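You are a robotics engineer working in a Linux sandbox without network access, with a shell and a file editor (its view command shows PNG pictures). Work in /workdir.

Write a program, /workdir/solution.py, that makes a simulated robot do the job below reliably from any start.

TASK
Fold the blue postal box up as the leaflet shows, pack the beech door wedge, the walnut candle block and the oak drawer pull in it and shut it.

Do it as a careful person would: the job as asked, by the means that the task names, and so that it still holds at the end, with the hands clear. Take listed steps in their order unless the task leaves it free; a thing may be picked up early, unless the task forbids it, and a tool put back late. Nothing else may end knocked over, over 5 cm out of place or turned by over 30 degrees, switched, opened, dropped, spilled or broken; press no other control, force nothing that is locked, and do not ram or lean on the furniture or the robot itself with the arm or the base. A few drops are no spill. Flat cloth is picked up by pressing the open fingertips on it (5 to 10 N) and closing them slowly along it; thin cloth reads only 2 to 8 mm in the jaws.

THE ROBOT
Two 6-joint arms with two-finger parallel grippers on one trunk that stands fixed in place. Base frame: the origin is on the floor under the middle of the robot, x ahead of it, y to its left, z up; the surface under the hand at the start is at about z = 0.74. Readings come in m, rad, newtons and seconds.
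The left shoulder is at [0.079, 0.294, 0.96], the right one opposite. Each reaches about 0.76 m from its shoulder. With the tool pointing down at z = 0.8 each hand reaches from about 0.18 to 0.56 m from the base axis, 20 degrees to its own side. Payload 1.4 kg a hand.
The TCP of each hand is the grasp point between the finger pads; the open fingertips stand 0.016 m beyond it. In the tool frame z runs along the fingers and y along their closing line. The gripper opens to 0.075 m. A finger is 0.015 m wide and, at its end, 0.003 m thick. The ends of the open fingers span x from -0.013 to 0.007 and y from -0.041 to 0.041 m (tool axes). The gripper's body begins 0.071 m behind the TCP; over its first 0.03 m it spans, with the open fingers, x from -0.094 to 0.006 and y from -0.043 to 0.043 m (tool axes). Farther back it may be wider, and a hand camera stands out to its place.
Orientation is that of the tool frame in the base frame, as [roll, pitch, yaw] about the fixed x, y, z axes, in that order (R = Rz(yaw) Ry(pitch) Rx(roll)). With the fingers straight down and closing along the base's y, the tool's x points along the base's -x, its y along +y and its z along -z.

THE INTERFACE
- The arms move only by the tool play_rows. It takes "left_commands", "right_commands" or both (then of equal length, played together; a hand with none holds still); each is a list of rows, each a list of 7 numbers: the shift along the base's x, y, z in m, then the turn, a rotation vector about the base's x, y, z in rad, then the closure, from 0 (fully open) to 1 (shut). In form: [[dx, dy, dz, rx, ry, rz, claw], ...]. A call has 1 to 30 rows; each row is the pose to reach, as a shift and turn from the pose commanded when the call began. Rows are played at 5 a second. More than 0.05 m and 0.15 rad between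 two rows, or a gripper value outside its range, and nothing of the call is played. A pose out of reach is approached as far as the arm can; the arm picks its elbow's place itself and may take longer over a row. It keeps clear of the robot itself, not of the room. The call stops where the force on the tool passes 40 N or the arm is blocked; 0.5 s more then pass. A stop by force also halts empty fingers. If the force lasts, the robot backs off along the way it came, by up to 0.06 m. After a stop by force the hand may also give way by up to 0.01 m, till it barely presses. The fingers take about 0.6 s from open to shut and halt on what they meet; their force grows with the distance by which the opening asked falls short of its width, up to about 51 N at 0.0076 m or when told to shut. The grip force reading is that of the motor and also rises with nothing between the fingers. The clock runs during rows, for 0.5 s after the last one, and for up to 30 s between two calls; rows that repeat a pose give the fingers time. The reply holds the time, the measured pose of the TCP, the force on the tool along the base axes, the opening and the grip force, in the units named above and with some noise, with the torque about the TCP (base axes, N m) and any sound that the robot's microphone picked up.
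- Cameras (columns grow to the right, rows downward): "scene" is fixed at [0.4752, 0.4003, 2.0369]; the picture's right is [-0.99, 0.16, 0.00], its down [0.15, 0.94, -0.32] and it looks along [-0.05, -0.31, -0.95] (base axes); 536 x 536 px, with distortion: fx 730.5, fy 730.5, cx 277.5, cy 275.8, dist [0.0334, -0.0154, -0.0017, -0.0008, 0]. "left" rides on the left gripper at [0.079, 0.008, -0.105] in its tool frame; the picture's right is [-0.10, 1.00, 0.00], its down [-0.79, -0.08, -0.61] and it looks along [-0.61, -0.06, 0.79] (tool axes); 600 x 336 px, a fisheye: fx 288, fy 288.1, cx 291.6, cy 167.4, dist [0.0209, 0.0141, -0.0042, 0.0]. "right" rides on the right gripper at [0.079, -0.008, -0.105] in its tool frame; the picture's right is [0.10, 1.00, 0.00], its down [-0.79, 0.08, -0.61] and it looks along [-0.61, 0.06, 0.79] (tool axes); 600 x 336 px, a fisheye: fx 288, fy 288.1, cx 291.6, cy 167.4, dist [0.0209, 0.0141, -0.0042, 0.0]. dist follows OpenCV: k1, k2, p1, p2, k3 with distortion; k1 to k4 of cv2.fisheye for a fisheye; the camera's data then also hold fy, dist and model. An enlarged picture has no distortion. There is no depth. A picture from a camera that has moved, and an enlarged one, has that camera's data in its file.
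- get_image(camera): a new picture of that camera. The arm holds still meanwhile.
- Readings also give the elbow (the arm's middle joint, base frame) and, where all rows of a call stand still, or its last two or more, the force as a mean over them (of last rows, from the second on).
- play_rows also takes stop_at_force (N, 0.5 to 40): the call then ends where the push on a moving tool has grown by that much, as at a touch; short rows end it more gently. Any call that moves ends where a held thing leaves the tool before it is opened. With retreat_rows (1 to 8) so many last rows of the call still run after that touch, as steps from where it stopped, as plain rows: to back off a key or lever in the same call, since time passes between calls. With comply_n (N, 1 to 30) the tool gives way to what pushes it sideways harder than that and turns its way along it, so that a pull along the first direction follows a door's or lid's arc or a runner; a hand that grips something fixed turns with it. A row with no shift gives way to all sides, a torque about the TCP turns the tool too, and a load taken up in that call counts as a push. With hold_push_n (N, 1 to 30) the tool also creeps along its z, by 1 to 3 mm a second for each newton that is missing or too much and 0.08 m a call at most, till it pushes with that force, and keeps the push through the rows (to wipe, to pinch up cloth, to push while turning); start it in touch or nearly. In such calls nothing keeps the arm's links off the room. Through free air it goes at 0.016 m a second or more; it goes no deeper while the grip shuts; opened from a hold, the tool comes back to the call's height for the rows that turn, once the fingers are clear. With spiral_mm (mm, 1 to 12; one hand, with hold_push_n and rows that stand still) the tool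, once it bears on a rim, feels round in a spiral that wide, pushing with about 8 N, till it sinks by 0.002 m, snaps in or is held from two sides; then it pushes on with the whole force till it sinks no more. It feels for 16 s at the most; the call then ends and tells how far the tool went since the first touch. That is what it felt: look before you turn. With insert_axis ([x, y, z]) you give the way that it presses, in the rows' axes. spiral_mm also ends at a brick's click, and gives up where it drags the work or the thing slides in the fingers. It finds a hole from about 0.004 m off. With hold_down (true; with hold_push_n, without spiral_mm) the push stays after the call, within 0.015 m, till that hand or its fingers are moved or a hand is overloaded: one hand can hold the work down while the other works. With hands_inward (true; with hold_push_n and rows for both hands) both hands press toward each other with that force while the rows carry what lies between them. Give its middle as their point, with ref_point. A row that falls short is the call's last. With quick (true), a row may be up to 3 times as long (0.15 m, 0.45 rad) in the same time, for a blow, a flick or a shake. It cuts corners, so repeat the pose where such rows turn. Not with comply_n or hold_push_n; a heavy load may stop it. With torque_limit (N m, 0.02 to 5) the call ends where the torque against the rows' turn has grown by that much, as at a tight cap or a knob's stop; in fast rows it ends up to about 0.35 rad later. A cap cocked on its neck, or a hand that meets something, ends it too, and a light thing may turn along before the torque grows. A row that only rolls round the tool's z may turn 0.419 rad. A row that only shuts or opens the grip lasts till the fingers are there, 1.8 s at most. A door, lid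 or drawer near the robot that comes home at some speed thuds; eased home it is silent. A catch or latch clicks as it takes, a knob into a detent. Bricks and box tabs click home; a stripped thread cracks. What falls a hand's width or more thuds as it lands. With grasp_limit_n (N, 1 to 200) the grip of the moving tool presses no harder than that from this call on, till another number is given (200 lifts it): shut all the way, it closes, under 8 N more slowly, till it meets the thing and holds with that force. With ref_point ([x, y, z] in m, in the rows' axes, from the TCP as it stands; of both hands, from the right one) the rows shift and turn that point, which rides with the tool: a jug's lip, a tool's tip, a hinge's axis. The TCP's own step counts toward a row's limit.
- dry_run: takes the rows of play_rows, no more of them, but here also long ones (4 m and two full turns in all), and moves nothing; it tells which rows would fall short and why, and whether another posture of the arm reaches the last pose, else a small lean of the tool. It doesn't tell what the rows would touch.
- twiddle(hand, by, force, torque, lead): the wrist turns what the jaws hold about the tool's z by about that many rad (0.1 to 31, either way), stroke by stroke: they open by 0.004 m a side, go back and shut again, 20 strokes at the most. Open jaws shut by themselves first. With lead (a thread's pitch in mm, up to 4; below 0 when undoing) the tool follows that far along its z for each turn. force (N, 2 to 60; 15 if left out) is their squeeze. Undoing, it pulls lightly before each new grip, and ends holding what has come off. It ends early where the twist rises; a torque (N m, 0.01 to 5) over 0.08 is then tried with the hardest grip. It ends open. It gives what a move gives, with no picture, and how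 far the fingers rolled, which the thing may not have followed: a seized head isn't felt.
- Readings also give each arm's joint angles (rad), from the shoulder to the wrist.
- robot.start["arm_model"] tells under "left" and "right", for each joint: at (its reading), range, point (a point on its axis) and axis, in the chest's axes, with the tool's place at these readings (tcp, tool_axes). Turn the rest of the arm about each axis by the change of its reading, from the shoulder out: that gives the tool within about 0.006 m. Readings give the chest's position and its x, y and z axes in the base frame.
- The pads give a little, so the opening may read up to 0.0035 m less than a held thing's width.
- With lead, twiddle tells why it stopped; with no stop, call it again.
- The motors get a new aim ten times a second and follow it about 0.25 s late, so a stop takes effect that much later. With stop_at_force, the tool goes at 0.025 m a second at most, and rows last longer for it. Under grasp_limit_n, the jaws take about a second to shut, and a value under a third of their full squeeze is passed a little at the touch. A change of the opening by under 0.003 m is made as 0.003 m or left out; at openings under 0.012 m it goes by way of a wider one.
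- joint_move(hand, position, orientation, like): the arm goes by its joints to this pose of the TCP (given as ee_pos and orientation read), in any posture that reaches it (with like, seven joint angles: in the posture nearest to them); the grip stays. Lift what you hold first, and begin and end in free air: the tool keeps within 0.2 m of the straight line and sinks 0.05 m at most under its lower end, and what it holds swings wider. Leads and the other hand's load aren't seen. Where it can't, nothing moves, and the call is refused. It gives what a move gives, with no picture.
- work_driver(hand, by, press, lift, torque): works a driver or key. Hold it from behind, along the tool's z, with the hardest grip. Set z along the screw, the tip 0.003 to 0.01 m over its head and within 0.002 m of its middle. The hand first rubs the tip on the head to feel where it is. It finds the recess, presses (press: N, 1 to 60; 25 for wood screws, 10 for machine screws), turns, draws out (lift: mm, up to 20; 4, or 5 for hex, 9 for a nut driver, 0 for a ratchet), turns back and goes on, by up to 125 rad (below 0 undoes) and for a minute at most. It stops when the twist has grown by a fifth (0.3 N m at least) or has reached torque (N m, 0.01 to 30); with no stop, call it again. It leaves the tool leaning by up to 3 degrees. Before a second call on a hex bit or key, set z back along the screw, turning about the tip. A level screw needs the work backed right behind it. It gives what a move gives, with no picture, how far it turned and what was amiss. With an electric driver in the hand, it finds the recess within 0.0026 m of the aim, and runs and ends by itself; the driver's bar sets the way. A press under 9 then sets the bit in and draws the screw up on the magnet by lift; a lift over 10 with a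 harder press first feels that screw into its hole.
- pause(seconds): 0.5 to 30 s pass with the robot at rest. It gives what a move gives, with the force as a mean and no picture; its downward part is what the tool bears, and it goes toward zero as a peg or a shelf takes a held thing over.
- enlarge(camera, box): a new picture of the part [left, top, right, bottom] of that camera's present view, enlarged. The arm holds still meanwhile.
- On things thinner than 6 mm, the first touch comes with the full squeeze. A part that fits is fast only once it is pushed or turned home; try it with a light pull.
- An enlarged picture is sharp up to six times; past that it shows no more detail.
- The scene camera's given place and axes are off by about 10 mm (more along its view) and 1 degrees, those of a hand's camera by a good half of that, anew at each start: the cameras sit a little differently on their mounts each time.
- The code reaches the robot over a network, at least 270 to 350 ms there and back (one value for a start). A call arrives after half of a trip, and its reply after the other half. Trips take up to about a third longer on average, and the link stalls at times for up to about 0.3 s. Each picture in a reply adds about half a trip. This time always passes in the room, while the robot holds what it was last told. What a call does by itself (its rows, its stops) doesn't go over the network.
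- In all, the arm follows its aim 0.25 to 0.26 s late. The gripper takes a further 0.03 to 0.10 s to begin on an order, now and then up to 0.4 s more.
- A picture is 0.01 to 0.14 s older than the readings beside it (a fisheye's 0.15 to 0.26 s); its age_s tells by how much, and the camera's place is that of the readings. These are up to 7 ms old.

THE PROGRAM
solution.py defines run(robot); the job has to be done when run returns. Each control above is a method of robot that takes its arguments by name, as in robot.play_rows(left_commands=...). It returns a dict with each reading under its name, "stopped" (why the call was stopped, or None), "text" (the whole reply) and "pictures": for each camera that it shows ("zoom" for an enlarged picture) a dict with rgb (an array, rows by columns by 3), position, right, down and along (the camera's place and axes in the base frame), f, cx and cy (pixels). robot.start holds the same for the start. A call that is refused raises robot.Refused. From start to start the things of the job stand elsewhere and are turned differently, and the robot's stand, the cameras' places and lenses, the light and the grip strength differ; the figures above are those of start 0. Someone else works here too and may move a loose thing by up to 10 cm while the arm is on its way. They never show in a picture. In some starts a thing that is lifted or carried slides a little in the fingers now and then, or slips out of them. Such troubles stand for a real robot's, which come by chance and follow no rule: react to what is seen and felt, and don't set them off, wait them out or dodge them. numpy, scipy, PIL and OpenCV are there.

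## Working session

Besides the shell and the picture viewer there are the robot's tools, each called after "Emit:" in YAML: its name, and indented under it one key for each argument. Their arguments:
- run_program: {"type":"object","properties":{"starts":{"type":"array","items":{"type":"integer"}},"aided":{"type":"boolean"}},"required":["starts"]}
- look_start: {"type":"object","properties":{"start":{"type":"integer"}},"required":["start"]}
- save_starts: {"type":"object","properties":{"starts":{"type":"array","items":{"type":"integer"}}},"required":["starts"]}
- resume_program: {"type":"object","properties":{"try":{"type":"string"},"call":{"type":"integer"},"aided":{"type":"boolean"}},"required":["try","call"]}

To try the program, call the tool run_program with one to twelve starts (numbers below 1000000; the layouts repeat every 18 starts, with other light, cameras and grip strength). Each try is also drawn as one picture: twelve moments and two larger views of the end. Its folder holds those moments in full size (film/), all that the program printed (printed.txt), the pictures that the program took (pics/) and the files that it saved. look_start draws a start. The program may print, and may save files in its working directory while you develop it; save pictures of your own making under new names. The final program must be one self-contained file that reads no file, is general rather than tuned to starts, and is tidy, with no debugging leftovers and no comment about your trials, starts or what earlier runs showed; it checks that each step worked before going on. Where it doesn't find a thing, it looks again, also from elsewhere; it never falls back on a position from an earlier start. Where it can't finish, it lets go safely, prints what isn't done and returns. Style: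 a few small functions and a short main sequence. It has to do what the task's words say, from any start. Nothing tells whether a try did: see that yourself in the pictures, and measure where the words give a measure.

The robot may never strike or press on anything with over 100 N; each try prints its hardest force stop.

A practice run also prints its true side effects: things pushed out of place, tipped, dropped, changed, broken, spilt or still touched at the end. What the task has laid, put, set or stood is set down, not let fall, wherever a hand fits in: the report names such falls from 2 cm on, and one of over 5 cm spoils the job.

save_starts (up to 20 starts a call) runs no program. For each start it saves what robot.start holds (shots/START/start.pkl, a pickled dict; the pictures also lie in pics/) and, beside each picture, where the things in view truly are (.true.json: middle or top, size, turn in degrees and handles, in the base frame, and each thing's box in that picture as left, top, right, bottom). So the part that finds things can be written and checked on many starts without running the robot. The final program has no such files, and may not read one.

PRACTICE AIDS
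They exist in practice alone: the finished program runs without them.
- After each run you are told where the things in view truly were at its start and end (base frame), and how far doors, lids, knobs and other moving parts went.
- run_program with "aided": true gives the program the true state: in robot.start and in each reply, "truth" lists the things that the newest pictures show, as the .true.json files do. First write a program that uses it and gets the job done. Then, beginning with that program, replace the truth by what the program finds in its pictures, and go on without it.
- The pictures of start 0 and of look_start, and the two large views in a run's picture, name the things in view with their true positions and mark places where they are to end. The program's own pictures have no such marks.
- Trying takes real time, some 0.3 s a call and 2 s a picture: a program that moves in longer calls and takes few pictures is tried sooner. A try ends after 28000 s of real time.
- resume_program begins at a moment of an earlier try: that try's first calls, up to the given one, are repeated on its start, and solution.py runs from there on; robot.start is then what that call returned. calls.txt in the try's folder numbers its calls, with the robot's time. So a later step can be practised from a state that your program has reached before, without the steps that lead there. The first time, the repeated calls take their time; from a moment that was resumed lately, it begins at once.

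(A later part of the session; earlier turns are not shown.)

```bash
cd /workdir; cat src/c_cam.py src/d_box.py src/f_move.py src/g_shape.py src/dev.py
```

```text
# ---------------------------------------------------------------- cameras

def camera_pose(picture):
    axes = np.array([picture["right"], picture["down"], picture["along"]]).T
    return pose(Rotation.from_matrix(axes).as_matrix(), picture["position"])


def project(picture, T, points):
    """Pixels of points for the picture's camera standing at T."""
    p = (points - T[:3, 3]) @ T[:3, :3]
    k, model = picture.get("dist"), picture.get("model")
    x, y = p[..., 0] / np.maximum(p[..., 2], 1e-3), p[..., 1] / np.maximum(p[..., 2], 1e-3)
    if model == "fisheye":
        r = np.hypot(p[..., 0], p[..., 1]) + 1e-12
        t = np.minimum(np.arctan2(r, p[..., 2]), 1.6)
        s = t * np.polyval([k[3], k[2], k[1], k[0], 1], t * t) / r
        x, y = p[..., 0] * s, p[..., 1] * s
    elif k is not None:
        r2 = np.minimum(x * x + y * y, 1.0)
        s = np.polyval([k[4], k[1], k[0], 1], r2)
        x, y = (x * s + 2 * k[2] * x * y + k[3] * (r2 + 2 * x * x),
                y * s + k[2] * (r2 + 2 * y * y) + 2 * k[3] * x * y)
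    return np.stack([picture["f"] * x + picture["cx"], picture.get("fy", picture["f"]) * y + picture["cy"]], -1)


def blueness(rgb):
    rgb = rgb.astype(np.float32)
    return (rgb[..., 2] - rgb[..., 0]) / (rgb[..., 2] + rgb[..., 0] + 30)


def sample(image, pixels):
    return map_coordinates(image, [pixels[..., 1], pixels[..., 0]], order=1, cval=np.nan)


# ---------------------------------------------------------------- the box

def mirrored(half):
    return half + [(-u, v) for u, v in half[::-1]]


def box_panels():
    """Name: (parent, a point of the crease, outward direction, outline), flat, from the floor's middle.

    u runs across the blank and v toward the lid; the figures are in mm."""
    panels = {
        "floor": (None, (0, 0), (0, 1), mirrored([(86.5, -81.5), (86.5, 81.5)])),
        "front": ("floor", (0, -81.5), (0, -1), mirrored([(88, -132.3), (88, -81.5)])),
        "rim": ("front", (0, -132.3), (0, -1), mirrored([(84, -139.2), (84, -132.3)])),
        "inner": ("rim", (0, -139.2), (0, -1), mirrored([(80.9, -188.3), (83.7, -139.2)])),
        "back": ("floor", (0, 81.5), (0, 1), mirrored([(86.4, 81.5), (86.4, 132.5)])),
        "lid": ("back", (0, 132.5), (0, 1), mirrored([(82.5, 132.5), (82.5, 285.3)])),
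        "flap": ("lid", (0, 285.3), (0, 1), mirrored([(77, 285.3), (65.5, 327.5)]))}
    ear = [(89.8, 78.5), (135.6, 78.5), (135.6, 118), (125.9, 137.3), (89.8, 137.3)]
    wing = [(82, 138.4), (89.5, 139.7), (98.5, 145.6), (106.5, 154), (116, 168.6), (124.6, 185.6),
            (124.6, 261.7), (82, 278)]
    for s, tag in ((1, "+"), (-1, "-")):
        wall = [(86.5, -78.5), (137.4, -78.5), (137.4, 78.5), (86.5, 78.5)]
        panels["side" + tag] = ("floor", (86.5 * s, 0), (s, 0), [(u * s, v) for u, v in wall][::s])
        panels["wing" + tag] = ("lid", (82 * s, 0), (s, 0), [(u * s, v) for u, v in wing][::s])
        for e, end in ((1, "back ear"), (-1, "front ear")):
            panels[end + tag] = ("side" + tag, (0, 78.5 * e), (0, e), [(u * s, v * e) for u, v in ear][::s * e])
    return {name: (parent, np.r_[np.array(at) / 1e3, CARD / 2], np.r_[out, 0.0], np.array(outline) / 1e3)
            for name, (parent, at, out, outline) in panels.items()}


PANELS = box_panels()


class Box:
    """Where the box stands and how far each crease is folded."""

    def __init__(self, T, angles=None):
        self.T, self.angles = T, dict.fromkeys(PANELS, 0.0) | (angles or {})

    def frame(self, name):
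        """Takes points of the flat blank's panel to where they are now."""
        parent, at, out, _ = PANELS[name]
        if parent is None:
            return self.T
        R = turn(np.cross(out, Z) * self.angles[name])
        return self.frame(parent) @ pose(R, at - R @ at)

    def folded(self, **angles):
        return Box(self.T, self.angles | angles)


def rim_points(step=0.004):
    """Points on the flat blank's outer edge and the outward direction at each."""
    points, normals = [], []
    for *_, outline in PANELS.values():
        for a, b in zip(outline, np.roll(outline, -1, 0)):
            n = int((np.linalg.norm(b - a) - 0.004) / step)
            along = unit(b - a)
            out = np.array([along[1], -along[0]])
            for p in (a + b) / 2 + np.outer(np.arange(n) - (n - 1) / 2, along * step):
                tab = p[1] < -0.188 and 0.028 < abs(p[0]) < 0.067
                if not tab and not on_blank(p + 0.006 * out):
                    points.append(np.r_[p, CARD])
                    normals.append(np.r_[out, 0])
    return np.array(points), np.array(normals)


def on_blank(p):
    return any(cv2.pointPolygonTest(np.float32(panel[3]), tuple(p), False) >= 0 for panel in PANELS.values())


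RIM, RIM_OUT = rim_points()


# ---------------------------------------------------------------- moving

def between(A, B, fractions):
    s = np.asarray(fractions)[:, None]
    return pose(turn(s * turn_of(B[:3, :3] @ A[:3, :3].T)) @ A[:3, :3], A[:3, 3] + s * (B[:3, 3] - A[:3, 3]))


def timed(poses, speed):
    """Poses a row apart along a way through the given ones, and each one's place among those."""
    lengths = [max(np.linalg.norm(B[:3, 3] - A[:3, 3]) / speed, np.linalg.norm(turn_of(B[:3, :3] @ A[:3, :3].T))
                   / min(0.55, 8 * speed), 1e-6) for A, B in zip(poses, poses[1:])]
    marks = np.r_[0, np.cumsum(lengths)]
    steps = np.r_[np.ones(int(np.ceil(marks[-1] * 5 - 0.4))), 0.4]
    times = np.cumsum(steps) / steps.sum() * marks[-1]
    places = np.interp(times, marks, np.arange(len(poses)))
    legs = np.minimum(places.astype(int), len(lengths) - 1)
    return np.array([between(poses[k], poses[k + 1], [s - k])[0] for k, s in zip(legs, places)]), places


def resampled(values, places):
    return np.array([np.interp(places, np.arange(len(values)), column) for column in np.transpose(values)]).T


class Hands:
    """Both arms, moved in true coordinates."""

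    def __init__(self, robot):
        self.robot = robot
        self.arms = self.left, self.right = Arm(robot.start, "left"), Arm(robot.start, "right")
        self.heard = ""

    def take(self, reply):
        for arm in self.arms:
            arm.take(reply)
        return reply

    def play(self, paths, claws=None, pushes=None, **options):
        """Plays joint paths, a row for each entry, for one arm or both."""
        count = max(len(path) for path in paths.values())
        plans = {}
        for arm, path in paths.items():
            index = np.minimum(np.arange(count), len(path) - 1)
            path = np.asarray(path)[index]
            push = np.broadcast_to((pushes or {}).get(arm, 0.0), (index[-1] + 1, 3))[index]
            aims = np.clip(arm.aims(path) + arm.strain(path, push), *(arm.range + [.004, -.004]).T)
            arm.goal, arm.push = path[-1], push[-1]
            plans[arm] = np.c_[aims, np.broadcast_to((claws or {}).get(arm, arm.claw), count)]
        return self.send(plans, **options)

    def send(self, plans, **options):
        plans = spaced(plans)
        for first in range(0, len(next(iter(plans.values()))), 30):
            part = {arm: plan[first:first + 30] for arm, plan in plans.items()}
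            rows = {arm.side + "_commands": arm.rows(plan[:, :6], plan[:, 6]) for arm, plan in part.items()}
            reply = self.take(self.robot.play_rows(**rows, **options))
            for arm, plan in part.items():
                arm.aim, arm.claw = plan[-1, :6], plan[-1, 6]
            if reply["stopped"]:
                log("STOPPED", reply["stopped"])
                for arm in self.arms:
                    arm.rest()
                break
        return reply

    def line(self, arm, poses, speed=0.12, claw=None, rest=1, push=np.zeros(3), **options):
        """Takes the fingertips along straight lines through poses, pushing with a force at each."""
        steps, places = timed([arm.tip(arm.goal), *poses], speed)
        path, margin = arm.solve(steps)
        if margin[-1] < -0.02:
            raise Failed("a hand can't reach")
        push = resampled(np.vstack([arm.push, np.broadcast_to(push, (len(poses), 3))]), places)
        index = np.minimum(np.arange(len(path) + rest), len(path) - 1)
        return self.play({arm: path[index]}, None if claw is None else {arm: claw}, {arm: push[index]}, **options)

    def swing(self, goals, claws=None):
        """Takes arms through free air by their joints."""
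        paths = {}
        for arm, q in goals.items():
            ways = np.linspace(arm.goal, q, 60)
            T = arm.read(ways)
            seconds = max(np.linalg.norm(np.diff(T[:, :3, 3], axis=0), axis=1).sum() / 0.19, np.linalg.norm(
                turn_of(T[1:, :3, :3] @ np.swapaxes(T[:-1, :3, :3], 1, 2)), axis=1).sum() / 0.62)
            steps = np.r_[0.6, np.ones(int(seconds * 5)), 0.5, 0.2, 0]
            paths[arm] = arm.goal + np.outer(np.cumsum(steps) / steps.sum(), q - arm.goal)
        reply = self.play(paths, claws)
        for arm, path in paths.items():
            arm.learn(np.abs(path[-1] - path[0]) > 0.06)
        return reply

    def settle(self, arm, T, within=0.001, tries=3):
        """Corrects the hand's place in free air till it is within so much of the pose."""
        for _ in range(tries):
            if np.linalg.norm(arm.tip()[:3, 3] - T[:3, 3]) < within:
                break
            self.send({arm: np.tile(np.r_[arm.nudged(arm.solve(T)[0]), arm.claw], (2, 1))})

    def picture(self, arm):
        return self.robot.get_image(camera=arm.side)["pictures"][arm.side]


def spaced(plans):
    """Puts rows in between wherever a step would be too long for the robot."""
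    plans = {arm: np.vstack([np.r_[arm.aim, arm.claw], plan]) for arm, plan in plans.items()}
    need = 0
    for arm, plan in plans.items():
        T = arm.read(plan[:, :6]) @ pose(p=-TIP * Z)
        need = np.maximum.reduce([need + 0 * plan[1:, 0], np.linalg.norm(np.diff(T[:, :3, 3], axis=0), axis=1) / 0.047,
                                  np.linalg.norm(turn_of(T[1:, :3, :3] @ np.swapaxes(T[:-1, :3, :3], 1, 2)), axis=1) / 0.144])
    at = np.concatenate([k + np.arange(1, n + 1) / n for k, n in enumerate(need.astype(int) + 1)])
    return {arm: resampled(plan, at) for arm, plan in plans.items()}


# ---------------------------------------------------------------- clearances

def beads(a, b, r0, r1, n):
    return np.linspace([*a, r0], [*b, r1], n) / 1e3


# Balls (x, y, z, radius) in the fingertips' frame that fill one finger and the rest of a hand.
FINGER = np.vstack([beads((3.5, 1, -2), (2, 4, -28), 2, 4.5, 5), beads((-3.5, 1, -2), (-22, 4, -28), 2, 4.5, 5),
                    beads((0, 7, -40), (-27, 7, -40), 7.5, 7, 3), beads((-4, 10, -55), (-46, 10, -57), 11, 9, 4),
                    beads((-5, 12, -72), (-85, 12, -76), 12, 10, 6)])
HAND = np.vstack([beads((-4, y, -92), (-82, y, -92), 14, 14, 5) for y in (-32, -11, 11, 32)]
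                 + [beads((-44, 0, -122), (-44, 0, -192), 31, 31, 4), beads((-82, 0, -115), (-82, 0, -115), 18, 18, 1),
                    beads((0, 0, -131), (64, 0, -131), 10, 10, 5), beads((85, 0, -128), (85, 0, -128), 21, 21, 1)])
CHEST = np.array([[-0.16, -0.46, 0.835], [0.16, 0.46, 0.893]])


def hand_balls(T, width):
    """Middles and radii of the balls of a hand whose fingertips are at T."""
    finger = FINGER + [0, width / 2, 0, 0]
    balls = np.vstack([finger, finger * [1, -1, 1, 1], HAND])
    return apply(T, balls[:, :3]), balls[:, 3]


def arm_balls(arm, q, width):
    """The same for a whole arm, but for its shoulder."""
    q = q + arm.error[0]
    points, _ = arm.skeleton(q)
    shoulder, elbow, fore, wrist = (points[..., k:k + 1, :] for k in range(4))
    across = heading(arm.sign * q[..., :1] + np.pi / 2)
    up, out = np.cross(unit(fore - elbow), across), np.cross(unit(wrist - fore), across)
    s = np.linspace(0, 1, 6)[:, None]
    links = np.concatenate([shoulder + (elbow - shoulder) * s[3:], elbow + (fore - elbow) * s + 0.058 * (1 - s) * up,
                            (fore + wrist) / 2, wrist + 0.045 * out, wrist + 0.06 * out], -2)
    radii = np.array([35, 40, 45, 42, 38, 35, 33, 33, 36, 34, 33, 33]) / 1e3
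    hand, sizes = hand_balls(arm.read(q), width)
    return apply(arm.footing(arm.error), np.concatenate([hand, links], -2)), np.r_[sizes, radii]


def block_gap(points, low, high):
    """Distance of points from an upright block, below zero inside it."""
    d = np.maximum(low - points, points - high)
    return np.linalg.norm(np.maximum(d, 0), axis=-1) + np.minimum(d.max(-1), 0)


def ball_gap(a, b):
    square = (a[0] ** 2).sum(-1)[..., :, None] + (b[0] ** 2).sum(-1)[..., None, :] - 2 * a[0] @ np.swapaxes(b[0], -1, -2)
    return (np.sqrt(np.maximum(square, 0)) - a[1][:, None] - b[1]).min((-1, -2))


# ---------------------------------------------------------------- DEV
import pickle, time, os, traceback
np.set_printoptions(precision=3, suppress=True, linewidth=220)
_LOG = []
_DEV = dict(calls=0, t=0.0, truth={}, last=None)
def log(*a):
    line = f"[{_DEV['calls']} {_DEV['t']:.0f}s] " + " ".join(f"{x:.3f}" if isinstance(x, float) else str(x) for x in a)
    with open("log.txt", "a") as f: f.write(line + "\n")
_NAMES = {'right side':'side+','left side':'side-','right front ear':'front ear+','left front ear':'front ear-','right back ear':'back ear+','left back ear':'back ear-',
 'front wall':'front','wall top':'rim','inner wall':'inner','back wall':'back','lid':'lid','lid flap':'flap','right lid wing':'wing+','left lid wing':'wing-'}
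class Spy:
    def __init__(s, robot):
        s.r = robot; s.start = robot.start; s.Refused = robot.Refused; s.note(robot.start)
    def note(s, r):
        _DEV['t'] = r.get('t', _DEV['t']); _DEV['last'] = r
        _DEV['seen'] = set()
        for t in r.get('truth') or []:
            n = t['name'].replace('blue postal box ', ''); n = _NAMES.get(n, n); _DEV['truth'][n] = t; _DEV['seen'].add(n)
    def __getattr__(s, n):
        def f(**k):
            r = getattr(s.r, n)(**k); _DEV['calls'] += 1; s.note(r)
            ex = [l for l in r['text'].split('\n') if not l.startswith(('left', 'right', 't:', 'taken', 'chest', 'stops so')) or 'short' in l]
            if any(ex) and n != 'enlarge': log('TEXT', ex)
            return r
        return f
def tr(*names):
    T = _DEV['truth']; b = T.get('blue postal box')
    if not b: return ''
    return f"box {b['centre']} yaw {b['yaw']} tilt {b['tilt']} " + " ".join(f"{n}={T[n]['now']:.1f}{'' if n in _DEV['seen'] else '?'}" for n in (names or PANELS) if n in T and 'now' in T[n] and (names or abs(T[n]['now']) > 0.5))
def true_box():
    T = _DEV['truth']; b = T['blue postal box']
    return Box(flat_pose(*b['centre'][:2], rad(b['yaw'])), {n: rad(T[n]['now']) for n in PANELS if n in T})
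def save(name, *objs):
    hands = objs[0]; r = hands.robot; hands.robot = None
    pickle.dump((_DEV, objs), open(f"ck_{name}.pkl", "wb")); hands.robot = r
    log("CHECKPOINT", name, "call", _DEV['calls'])
def load(path, robot):
    class U(pickle.Unpickler):
        def find_class(s, m, n):
            return globals()[n] if n in globals() and isinstance(globals()[n], type) and not m.startswith(('numpy', 'scipy')) else super().find_class(m, n)
    d, objs = U(open(path, "rb")).load(); _DEV.update(d); objs[0].robot = Spy(robot)
    for a in objs[0].arms:
        if np.shape(getattr(a, 'goal', 0)) != (6,): a.goal = a.q.copy()
    return objs
def publish():
    import sys, types
    m = types.ModuleType(Arm.__module__); m.__dict__.update(globals()); sys.modules[Arm.__module__] = m
def snap(hands, box=(0, 0, 536, 536)):
    return hands.robot.enlarge(camera='scene', box=list(box))['pictures']['zoom']
def run(robot):
    publish()
    try:
        main(robot)
    except Exception:
        log(traceback.format_exc()); print(traceback.format_exc()[-600:])
```

```bash
cd /workdir; cat src/e_see.py my/x.py my/e2.py; echo -----; cat my/e4.py; echo ------; cat my/e5.py; echo -----; cat my/an10.py; cat my/mock.py
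```

```text
# ---------------------------------------------------------------- seeing the blank

def blue_edges(picture, T, points, along, outward, reach):
    """Looks across model edges for the step from blue to not blue: found?, its pixel, the edge's normal."""
    if "blue" not in picture:
        rgb = cv2.GaussianBlur(picture["rgb"].astype(np.float32), (0, 0), 0.7)
        picture["blue"] = rgb[..., 2] - rgb[..., 0], blueness(rgb)
    at = project(picture, T, points)
    normal = unit((project(picture, T, points + 1e-3 * along) - at)[:, ::-1] * [1, -1] + 1e-9)
    normal *= np.sign(((project(picture, T, points + 1e-3 * outward) - at) * normal).sum(1))[:, None]
    steps = np.arange(-reach - 4, reach + 4.01, 0.5)
    level, hue = (sample(image, at[:, None] + normal[:, None] * steps[:, None]) for image in picture["blue"])
    fall = np.where((hue[:, 2:-14] > 0.12) & (hue[:, 14:-2] < -0.04), level[:, 6:-10] - level[:, 10:-6], 0)
    best = np.clip(fall.argmax(1), 1, fall.shape[1] - 2)
    a, b, c = (fall[np.arange(len(best)), best + d] for d in (-1, 0, 1))
    offset = steps[8:-8][best] + 0.25 * (a - c) / np.minimum(a - 2 * b + c, -1e-6)
    return (b > 8) & (a > 0) & (c > 0) & (b >= a) & (b >= c), at + normal * offset[:, None], normal


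def sight_blank(picture, guess, reaches=(30, 20, 10, 5, 3, 2)):
    """The camera's pose over the flat blank, and the root of its certainty; None if it doesn't fit."""
    x, spread = np.zeros(6), np.r_[[0.02] * 3, [0.1] * 3]
    for reach in reaches:
        found, pixels, normal = blue_edges(picture, guess @ small_pose(x), RIM, np.cross(Z, RIM_OUT), RIM_OUT, reach)
        if found.sum() < 40:
            return None

        def misfit(x):
            off = project(picture, guess @ small_pose(x), RIM[found]) - pixels[found]
            return np.r_[(off * normal[found]).sum(1), x / spread * reach / 5]
        fit = least_squares(misfit, x, loss="cauchy", f_scale=reach / 5, x_scale=spread, max_nfev=15)
        x = fit.x
    if np.median(np.abs(fit.fun[:-6])) > 0.4:
        return None
    doubt = inv(fit.jac.T @ fit.jac) * 0.6 ** 2 + np.diag(np.r_[[0.0005] * 3, [0.002] * 3] ** 2)
    return guess @ small_pose(x), np.linalg.cholesky(inv(doubt)).T


def fingertip_pixels(arm, pictures):
    """The open fingers' ends, which stay put while the blue card moves behind them."""
    hue = np.percentile([blueness(p["rgb"]) for p in pictures], 75, axis=0).astype(np.float32)
    level = np.percentile([p["rgb"][..., 2] - p["rgb"][..., 0].astype(float) for p in pictures], 75, axis=0)
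    ends = []
    for x, y in project(pictures[0], arm.mount, FINGER_ENDS).astype(int):
        window = np.s_[y - 30:y + 40, x - 35:x + 35]
        patch = cv2.resize(level[window], None, fx=4, fy=4, interpolation=cv2.INTER_CUBIC)
        dark = np.uint8(patch < np.median(level[window][hue[window] > 0.12]) / 2)
        _, labels, stats, _ = cv2.connectedComponentsWithStats(dark)
        rows, columns = np.nonzero(labels == 1 + stats[1:, 4].argmax())
        top = rows < rows.min() + 6
        ends.append([x - 35 + (columns[top].mean() + 0.5) / 4 - 0.5, y - 30 + rows.min() / 4 - 0.5])
    return np.array(ends)


FINGER_ENDS = np.array([[0.0055, -0.0385, 0], [0.0055, 0.0385, 0]])


def fit_arms(sights, ends, blank):
    """Sets the arms' errors so that all their views of the blank agree; gives the blank's pose."""
    arms = list(ends)

    def misfit(x):
        seen_from = inv(flat_pose(*x[:3]))
        out = [x[3:], (x[:3] - blank) / [0.02, 0.02, 0.05]]
        for arm, error in zip(arms, x[3:].reshape(-1, 5, 6) * ARM_SPREAD):
            q, way, seen, root = (np.array(column) for column in zip(*sights[arm]))
            mount = arm.mount @ small_pose(error[2])
            off = inv(seen) @ seen_from @ arm.tip(q, way, error) @ mount
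            out.append((root @ np.c_[off[:, :3, 3], turn_of(off[:, :3, :3])][..., None]).ravel())
            picture, pixels = ends[arm]
            out.append((project(picture, mount, FINGER_ENDS) - pixels).ravel() / 0.4)
        return np.concatenate(out)
    fit = least_squares(misfit, np.r_[blank, np.zeros(30 * len(arms))], loss="soft_l1", f_scale=2.5, max_nfev=25,
                        x_scale=np.r_[0.01, 0.01, 0.02, np.ones(30 * len(arms))])
    for arm, error in zip(arms, fit.x[3:].reshape(-1, 5, 6) * ARM_SPREAD):
        arm.error = error
    log("fit", fit.cost, len(fit.fun), fit.x[:3], [a.error * 1e3 for a in arms])
    return fit.x[:3]
def rel(box,arm): return np.round(apply(inv(box.T),arm.tip()[:3,3])*1e3,1)
def st(tag,H,box,arm,*names): log(tag,rel(box,arm),'F',arm.force,'e',np.round((arm.aim-arm.q)*1e3),tr(*names))
def fixtip(H):
    for a in H.arms:
        a.reach=a.reach+[0,0,.002]; a.mount=pose(p=[0,0,-.002])@a.mount
        a.lag[:,3:]=[[-.012],[.012]]
def fk(box,R,p): return pose(R,apply(box.T,np.array(p)))
def best_hold(H,a,p,other,qs,width,extra=None):
    yaw,tw,ln=np.meshgrid(np.arange(0,6.28,.26),np.arange(0,6.28,.39),rad([10,25,40,50]))
    Rs=leaning(yaw.ravel(),tw.ravel(),ln.ravel()); q,m=a.solve(pose(Rs,p)); ok=m>.15; q,Rs,ln=q[ok],Rs[ok],ln.ravel()[ok]
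    b=arm_balls(a,q,0); g=np.minimum((block_gap(b[0],*CHEST)-b[1]).min(-1),(b[0][...,2]-b[1]-TABLE)[:,np.r_[10:23,33:len(b[1])]].min(-1)+.01)
    for qq in qs:
        o=arm_balls(other,qq,width); g=np.minimum(g,ball_gap(b,(o[0][None],o[1])))
    k=np.argmax(np.minimum(g,.03)-.01*ln); log('hold gap',g[k],q[k],np.degrees(ln[k])); return Rs[k]
def main(robot):
    H=Hands(Spy(robot)); box=true_box(); rng=np.random.default_rng(1)
    sights={};ends={}
    park=lambda a:a.solve(pose(upright(np.pi-a.sign*-0.7),[.22,-a.sign*.5,.95]))[0]
    H.swing({H.left:park(H.left)})
    for arm in (H.right,H.left):
        sights[arm]=[];pics=[]
        out=azimuth(box.T[:3,3]-arm.foot)
        for du,dv,z,yaw,tw,ln in [(0,0,.12,0,0,.3),(0,.03,.07,1.2,1.5,.4),(0.03,-.02,.06,.6,np.pi,.7),(0,-.02,.1,-.3,-1.5,.4),(-.03,0,.07,-1.2,np.pi,.3),(0,0,.14,-.6,0,0)]:
            T=pose(leaning(out+np.pi+yaw,out+tw,ln if tw else 0),apply(box.T,[du,dv,z]))
            q,m=arm.solve(T); log('margin',m,q)
            if m<0: continue
            H.swing({arm:q}); log('err',(arm.tip()-T)[:3,3]*1e3,'behind',(arm.aim-arm.q)*1e3)
            p=H.picture(arm); pics.append(p)
            s=sight_blank(p,inv(box.T)@arm.camera())
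            if s: sights[arm].append((arm.q,arm.way,*s))
            else: log('no sight')
        ends[arm]=(pics[0],fingertip_pixels(arm,pics)); log(ends[arm][1],arm.lag*1e3)
        H.swing({arm:arm.solve(pose(p=[0,0,.08])@arm.tip())[0]})
        H.swing({arm:park(arm)},{arm:1})
    b=fit_arms(sights,ends,np.r_[box.T[:2,3],azimuth(box.T[:3,0])])
    box=Box(flat_pose(*b))
    save('cal',H,box)
    # touch tests
    for arm in (H.right,H.left):
        out=azimuth(box.T[:3,3]-arm.foot)
        R=upright(out+np.pi)
        H.swing({arm:arm.solve(pose(R,apply(box.T,[0,0,.1])))[0]})
        T=pose(R,apply(box.T,[0,0,.012])); H.line(arm,[T]); log('line err',(arm.tip()-T)[:3,3]*1e3)
        for k in range(2):
            H.settle(arm,T,.0003,1); log('settle err',(arm.tip()-T)[:3,3]*1e3)
        for z in (.008,.004,.001,-.002,-.006,-.010):
            T=pose(R,apply(box.T,[0,0,z])); H.play({arm:[arm.solve(T)[0]]*2}); log('z',z,apply(inv(box.T),arm.tip()[:3,3])*1e3,arm.force,(arm.aim-arm.q)*1e3)
        H.take(H.robot.pause(seconds=2)); log('pause',apply(inv(box.T),arm.tip()[:3,3])*1e3,arm.force,(arm.aim-arm.q)*1e3,tr())
        H.line(arm,[pose(R,apply(box.T,[0,0,.12]))])
        H.swing({arm:park(arm)})
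    save('touched',H,box)
-----
def main(robot):
    H,box=load('/workdir/runs/012_start6/ck_pre.pkl',robot)
    L,R=H.arms; yaw=azimuth(box.T[:3,0]); B=box.T[:3,:3]
    R.lag[:,1]=[-.039,.028]
    F=lambda a,f,t=0:B@(f*np.array([np.cos(rad(a)),0,-np.sin(rad(a))])+t*np.array([np.sin(rad(a)),0,np.cos(rad(a))]))
    Rw=leaning(yaw+np.pi/2,yaw+np.pi,rad(20))
    s=np.sign(Rw[:,1]@-B[:,0]); off=pose(p=[0,-s*.0375,0])
    P=lambda u,z:fk(box,Rw,[u,.02,z])@off
    arc=lambda a,r:P(-.0865-r*np.cos(rad(a)),.002+r*np.sin(rad(a)))
    def S(tag): log(tag,np.round(apply(inv(box.T),(R.tip()@inv(off))[:3,3])*1e3,1),'e',np.round((R.aim-R.q)*1e3),rel(box,L),tr('side-','back ear-'))
    hp=[-.02,.01,.002]
    Rh=best_hold(H,L,apply(box.T,np.array(hp)),R,[R.solve(arc(a,.045))[0] for a in (0,30,60)],.075)
    log(R.solve(arc(0,.06)),R.solve(arc(45,.05)))
    H.line(R,[P(-.147,.02),P(-.147,.002)],.08,push=[[0,0,0],[0,0,-1.5]]); S('down')
    H.line(L,[pose(p=[0,0,.03])@L.tip()]); H.swing({L:L.solve(fk(box,Rh,np.add(hp,[0,0,.03])))[0]})
    H.line(L,[fk(box,Rh,hp)]*2,.05,push=[[0,0,0],[0,0,-10]],rest=2); st('holder',H,box,L)
    save('pre',H,box)
    for k,f in enumerate((5,7,9)):
        if k: H.line(R,[pose(p=[0,0,.005])@R.tip(),P(-.147,.03),P(-.147,.002)],.08,push=[[0,0,0],[0,0,0],[0,0,-1.5]]); S('down')
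        H.line(L,[fk(box,Rh,hp)],push=F(0,-f/2,-10))
        H.line(R,[P(-.1375,.002)]*2,.02,push=[F(0,2,-1),F(0,f,-4)],rest=3); S(f'pre{f}')
        A=(1,10,20,30,40)
        H.line(R,[arc(a,.051) for a in A],.08,push=[F(a,f,1) for a in A],rest=1); S(f'arc')
        if _DEV['truth']['side-']['now']>20: break
    H.picture(R)
    save('lifted',H,box)
------
def main(robot):
    H,box=load('/workdir/runs/018_start6/ck_lifted.pkl',robot)
    L,R=H.arms; yaw=azimuth(box.T[:3,0]); B=box.T[:3,:3]
    F=lambda a,f,t=0:B@(f*np.array([0,-np.cos(rad(a)),-np.sin(rad(a))])+t*np.array([0,-np.sin(rad(a)),np.cos(rad(a))]))
    Rw=leaning(yaw,yaw+np.pi/2,rad(8))
    s=np.sign(Rw[:,1]@B[:,1]); off=pose(p=[0,-s*.0375,0])
    P=lambda v,z:fk(box,Rw,[-.115,v,z])@off
    def arc(a,r=.059):
        e=np.array([.0785+r*np.cos(rad(a)),.002+r*np.sin(rad(a))])
        if a<75: e=e+.011*np.array([-np.sin(rad(8)),-np.cos(rad(8))])
        else: e=np.array([.0785+.047*np.cos(rad(a)),.002+.047*np.sin(rad(a))])+.0015*np.array([np.sin(rad(a)),-np.cos(rad(a))])
        return P(*e)
    def S(tag): log(tag,np.round(apply(inv(box.T),(R.tip()@inv(off))[:3,3])*1e3,1),'e',np.round((R.aim-R.q)*1e3),tr('side-','back ear-'))
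    H.line(R,[P(.135,.05),P(.155,.03),P(.15,.005)],.08); S('out')
    cur=16
    def test(a,cur):
        A=np.linspace(cur,a,max(2,int((a-cur)/12)))
        H.line(R,[arc(x) for x in A],.06,push=[F(x,2 if x<55 else 0,1) for x in A],rest=2); S(f'at {a}')
        H.line(R,[arc(a-8)],.03,push=F(a,0,1),rest=2); S(f'at {a-8}')
        A=np.linspace(a-8,18,8)
        H.line(R,[arc(x) for x in A]+[P(.15,.006)],.06); S(f'back from {a}')
        H.take(H.robot.pause(seconds=4)); S('later')
        return _DEV['truth']['back ear-']['now']
    for a in (70,95,120,140,160): cur=test(a,cur)
    H.take(H.robot.pause(seconds=20)); S('much later')
    H.picture(R)
    save('ear',H,box)
-----
import pickle,runpy,numpy as np
G=runpy.run_path('solution.py'); globals().update({k:v for k,v in G.items() if not k.startswith('__')})
st=pickle.load(open('shots/5/start.pkl','rb')); A={s:Arm(st,s) for s in('left','right')}
def loads(a,q):
    P,R=a.skeleton(q); com=P[...,3,:]+R[...,2]*.07
    out=heading(a.sign*q[...,0]); r=lambda p:((p-a.foot)*out).sum(-1)
    sh,el,fo,wr=[r(P[...,k,:]) for k in range(4)]; c=r(com)
    t4=1.0*(c-fo); t3=1.0*(c-el)+.45*(fo-el)+.7*(fo-el)/2; t2=t3+(1+.45+.7+.45)*(el-sh)+.8*(el-sh)/2
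    t5=((com-P[...,3,:])@np.eye(3)*np.cross(Z,out)).sum(-1)*-np.cos(q[...,1:4].sum(-1))
    return np.stack([0*c,t2,t3,t4,t5,0*c],-1)*9.81
for run in ('020_start5','020_start22'):
    D=pickle.load(open(f'runs/{run}/fric.pkl','rb'))
    for side in('left','right'):
        a=A[side]; print(run,side)
        for j in range(6):
            s=''
            for kind in('swing','fast','slow'):
                d=[x for x in D if x[0]==side and x[1]==kind and (x[4][j]-x[2][j])*np.sign(x[5][j])>(.05 if kind=='swing' else .004)]
                q=np.array([x[4] for x in d]); e=np.array([x[3][j]-x[4][j] for x in d])*1e3; w=np.sign([x[5][j] for x in d]); t=loads(a,q)[:,j]
                M=np.c_[w,w*abs(t),t,1+0*t]; c=np.linalg.lstsq(M,e,rcond=None)[0]
                s+=f' {kind} n{len(d)} {np.round(c,1)} sd {np.std(e-M@c):.1f} |'
            d=[x for x in D if x[0]==side and x[1]=='pause']
            print(j+1,s,'creep %.1f'%np.mean([(x[4][j]-x[2][j])*np.sign(x[5][j])*1e3 for x in d]),'t %.1f..%.1f'%(t.min(),t.max()))
"""kinematic-only rehearsal of solution.py (needs a load() of a checkpoint)"""
import runpy,os,sys,numpy as np,shutil
os.makedirs('/tmp/mock',exist_ok=True); os.chdir('/tmp/mock')
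if os.path.exists('log.txt'): os.remove('log.txt')
G={'__name__':'<run_path>'}; exec(compile(open('/workdir/solution.py').read(),'solution.py','exec'),G)
H={}
old=G['load']
def load(p,r):
    o=old(p,r); H['h']=o[0]; return o
G['load']=load
class R:
    start={}; Refused=Exception; t=0
    def rep(s): return dict(stopped=None,text='',pictures={'zoom':None,'left':None,'right':None},t=s.t)
    def play_rows(s,**k):
        r=s.rep()
        for a in H['h'].arms:
            rows=k.get(a.side+'_commands')
            if rows is None: continue
            rows=np.array(rows); assert len(rows)<=30
            d=np.diff(np.vstack([np.zeros(7),rows]),axis=0); assert np.linalg.norm(d[:,:3],axis=1).max()<.05
            T=a.read(a.aim)@G['pose'](p=[0,0,-.016]); T=G['pose'](G['turn'](rows[-1,3:6])@T[:3,:3],T[:3,3]+rows[-1,:3])@G['pose'](p=[0,0,.016])
            e=a.error; a.error=e*0; q=a.solve(T)[0]; a.error=e
            q=q-np.where(a.way>0,a.lag[1],np.where(a.way<0,a.lag[0],0))
            r.update({a.side+'_joint angles':np.insert(q,2,0),a.side+'_grip_width':.075*(1-rows[-1,6]),a.side+'_force':[0,0,0]}); n=len(rows)
        s.t+=n*.2+.85; r['t']=s.t
        return r
    def __getattr__(s,n): return lambda **k:s.rep()
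G['run'](R())
L=open('log.txt').read().split('\n'); print('\n'.join(l[:200] for l in L[-int(sys.argv[1]) if len(sys.argv)>1 else -4:]))
```

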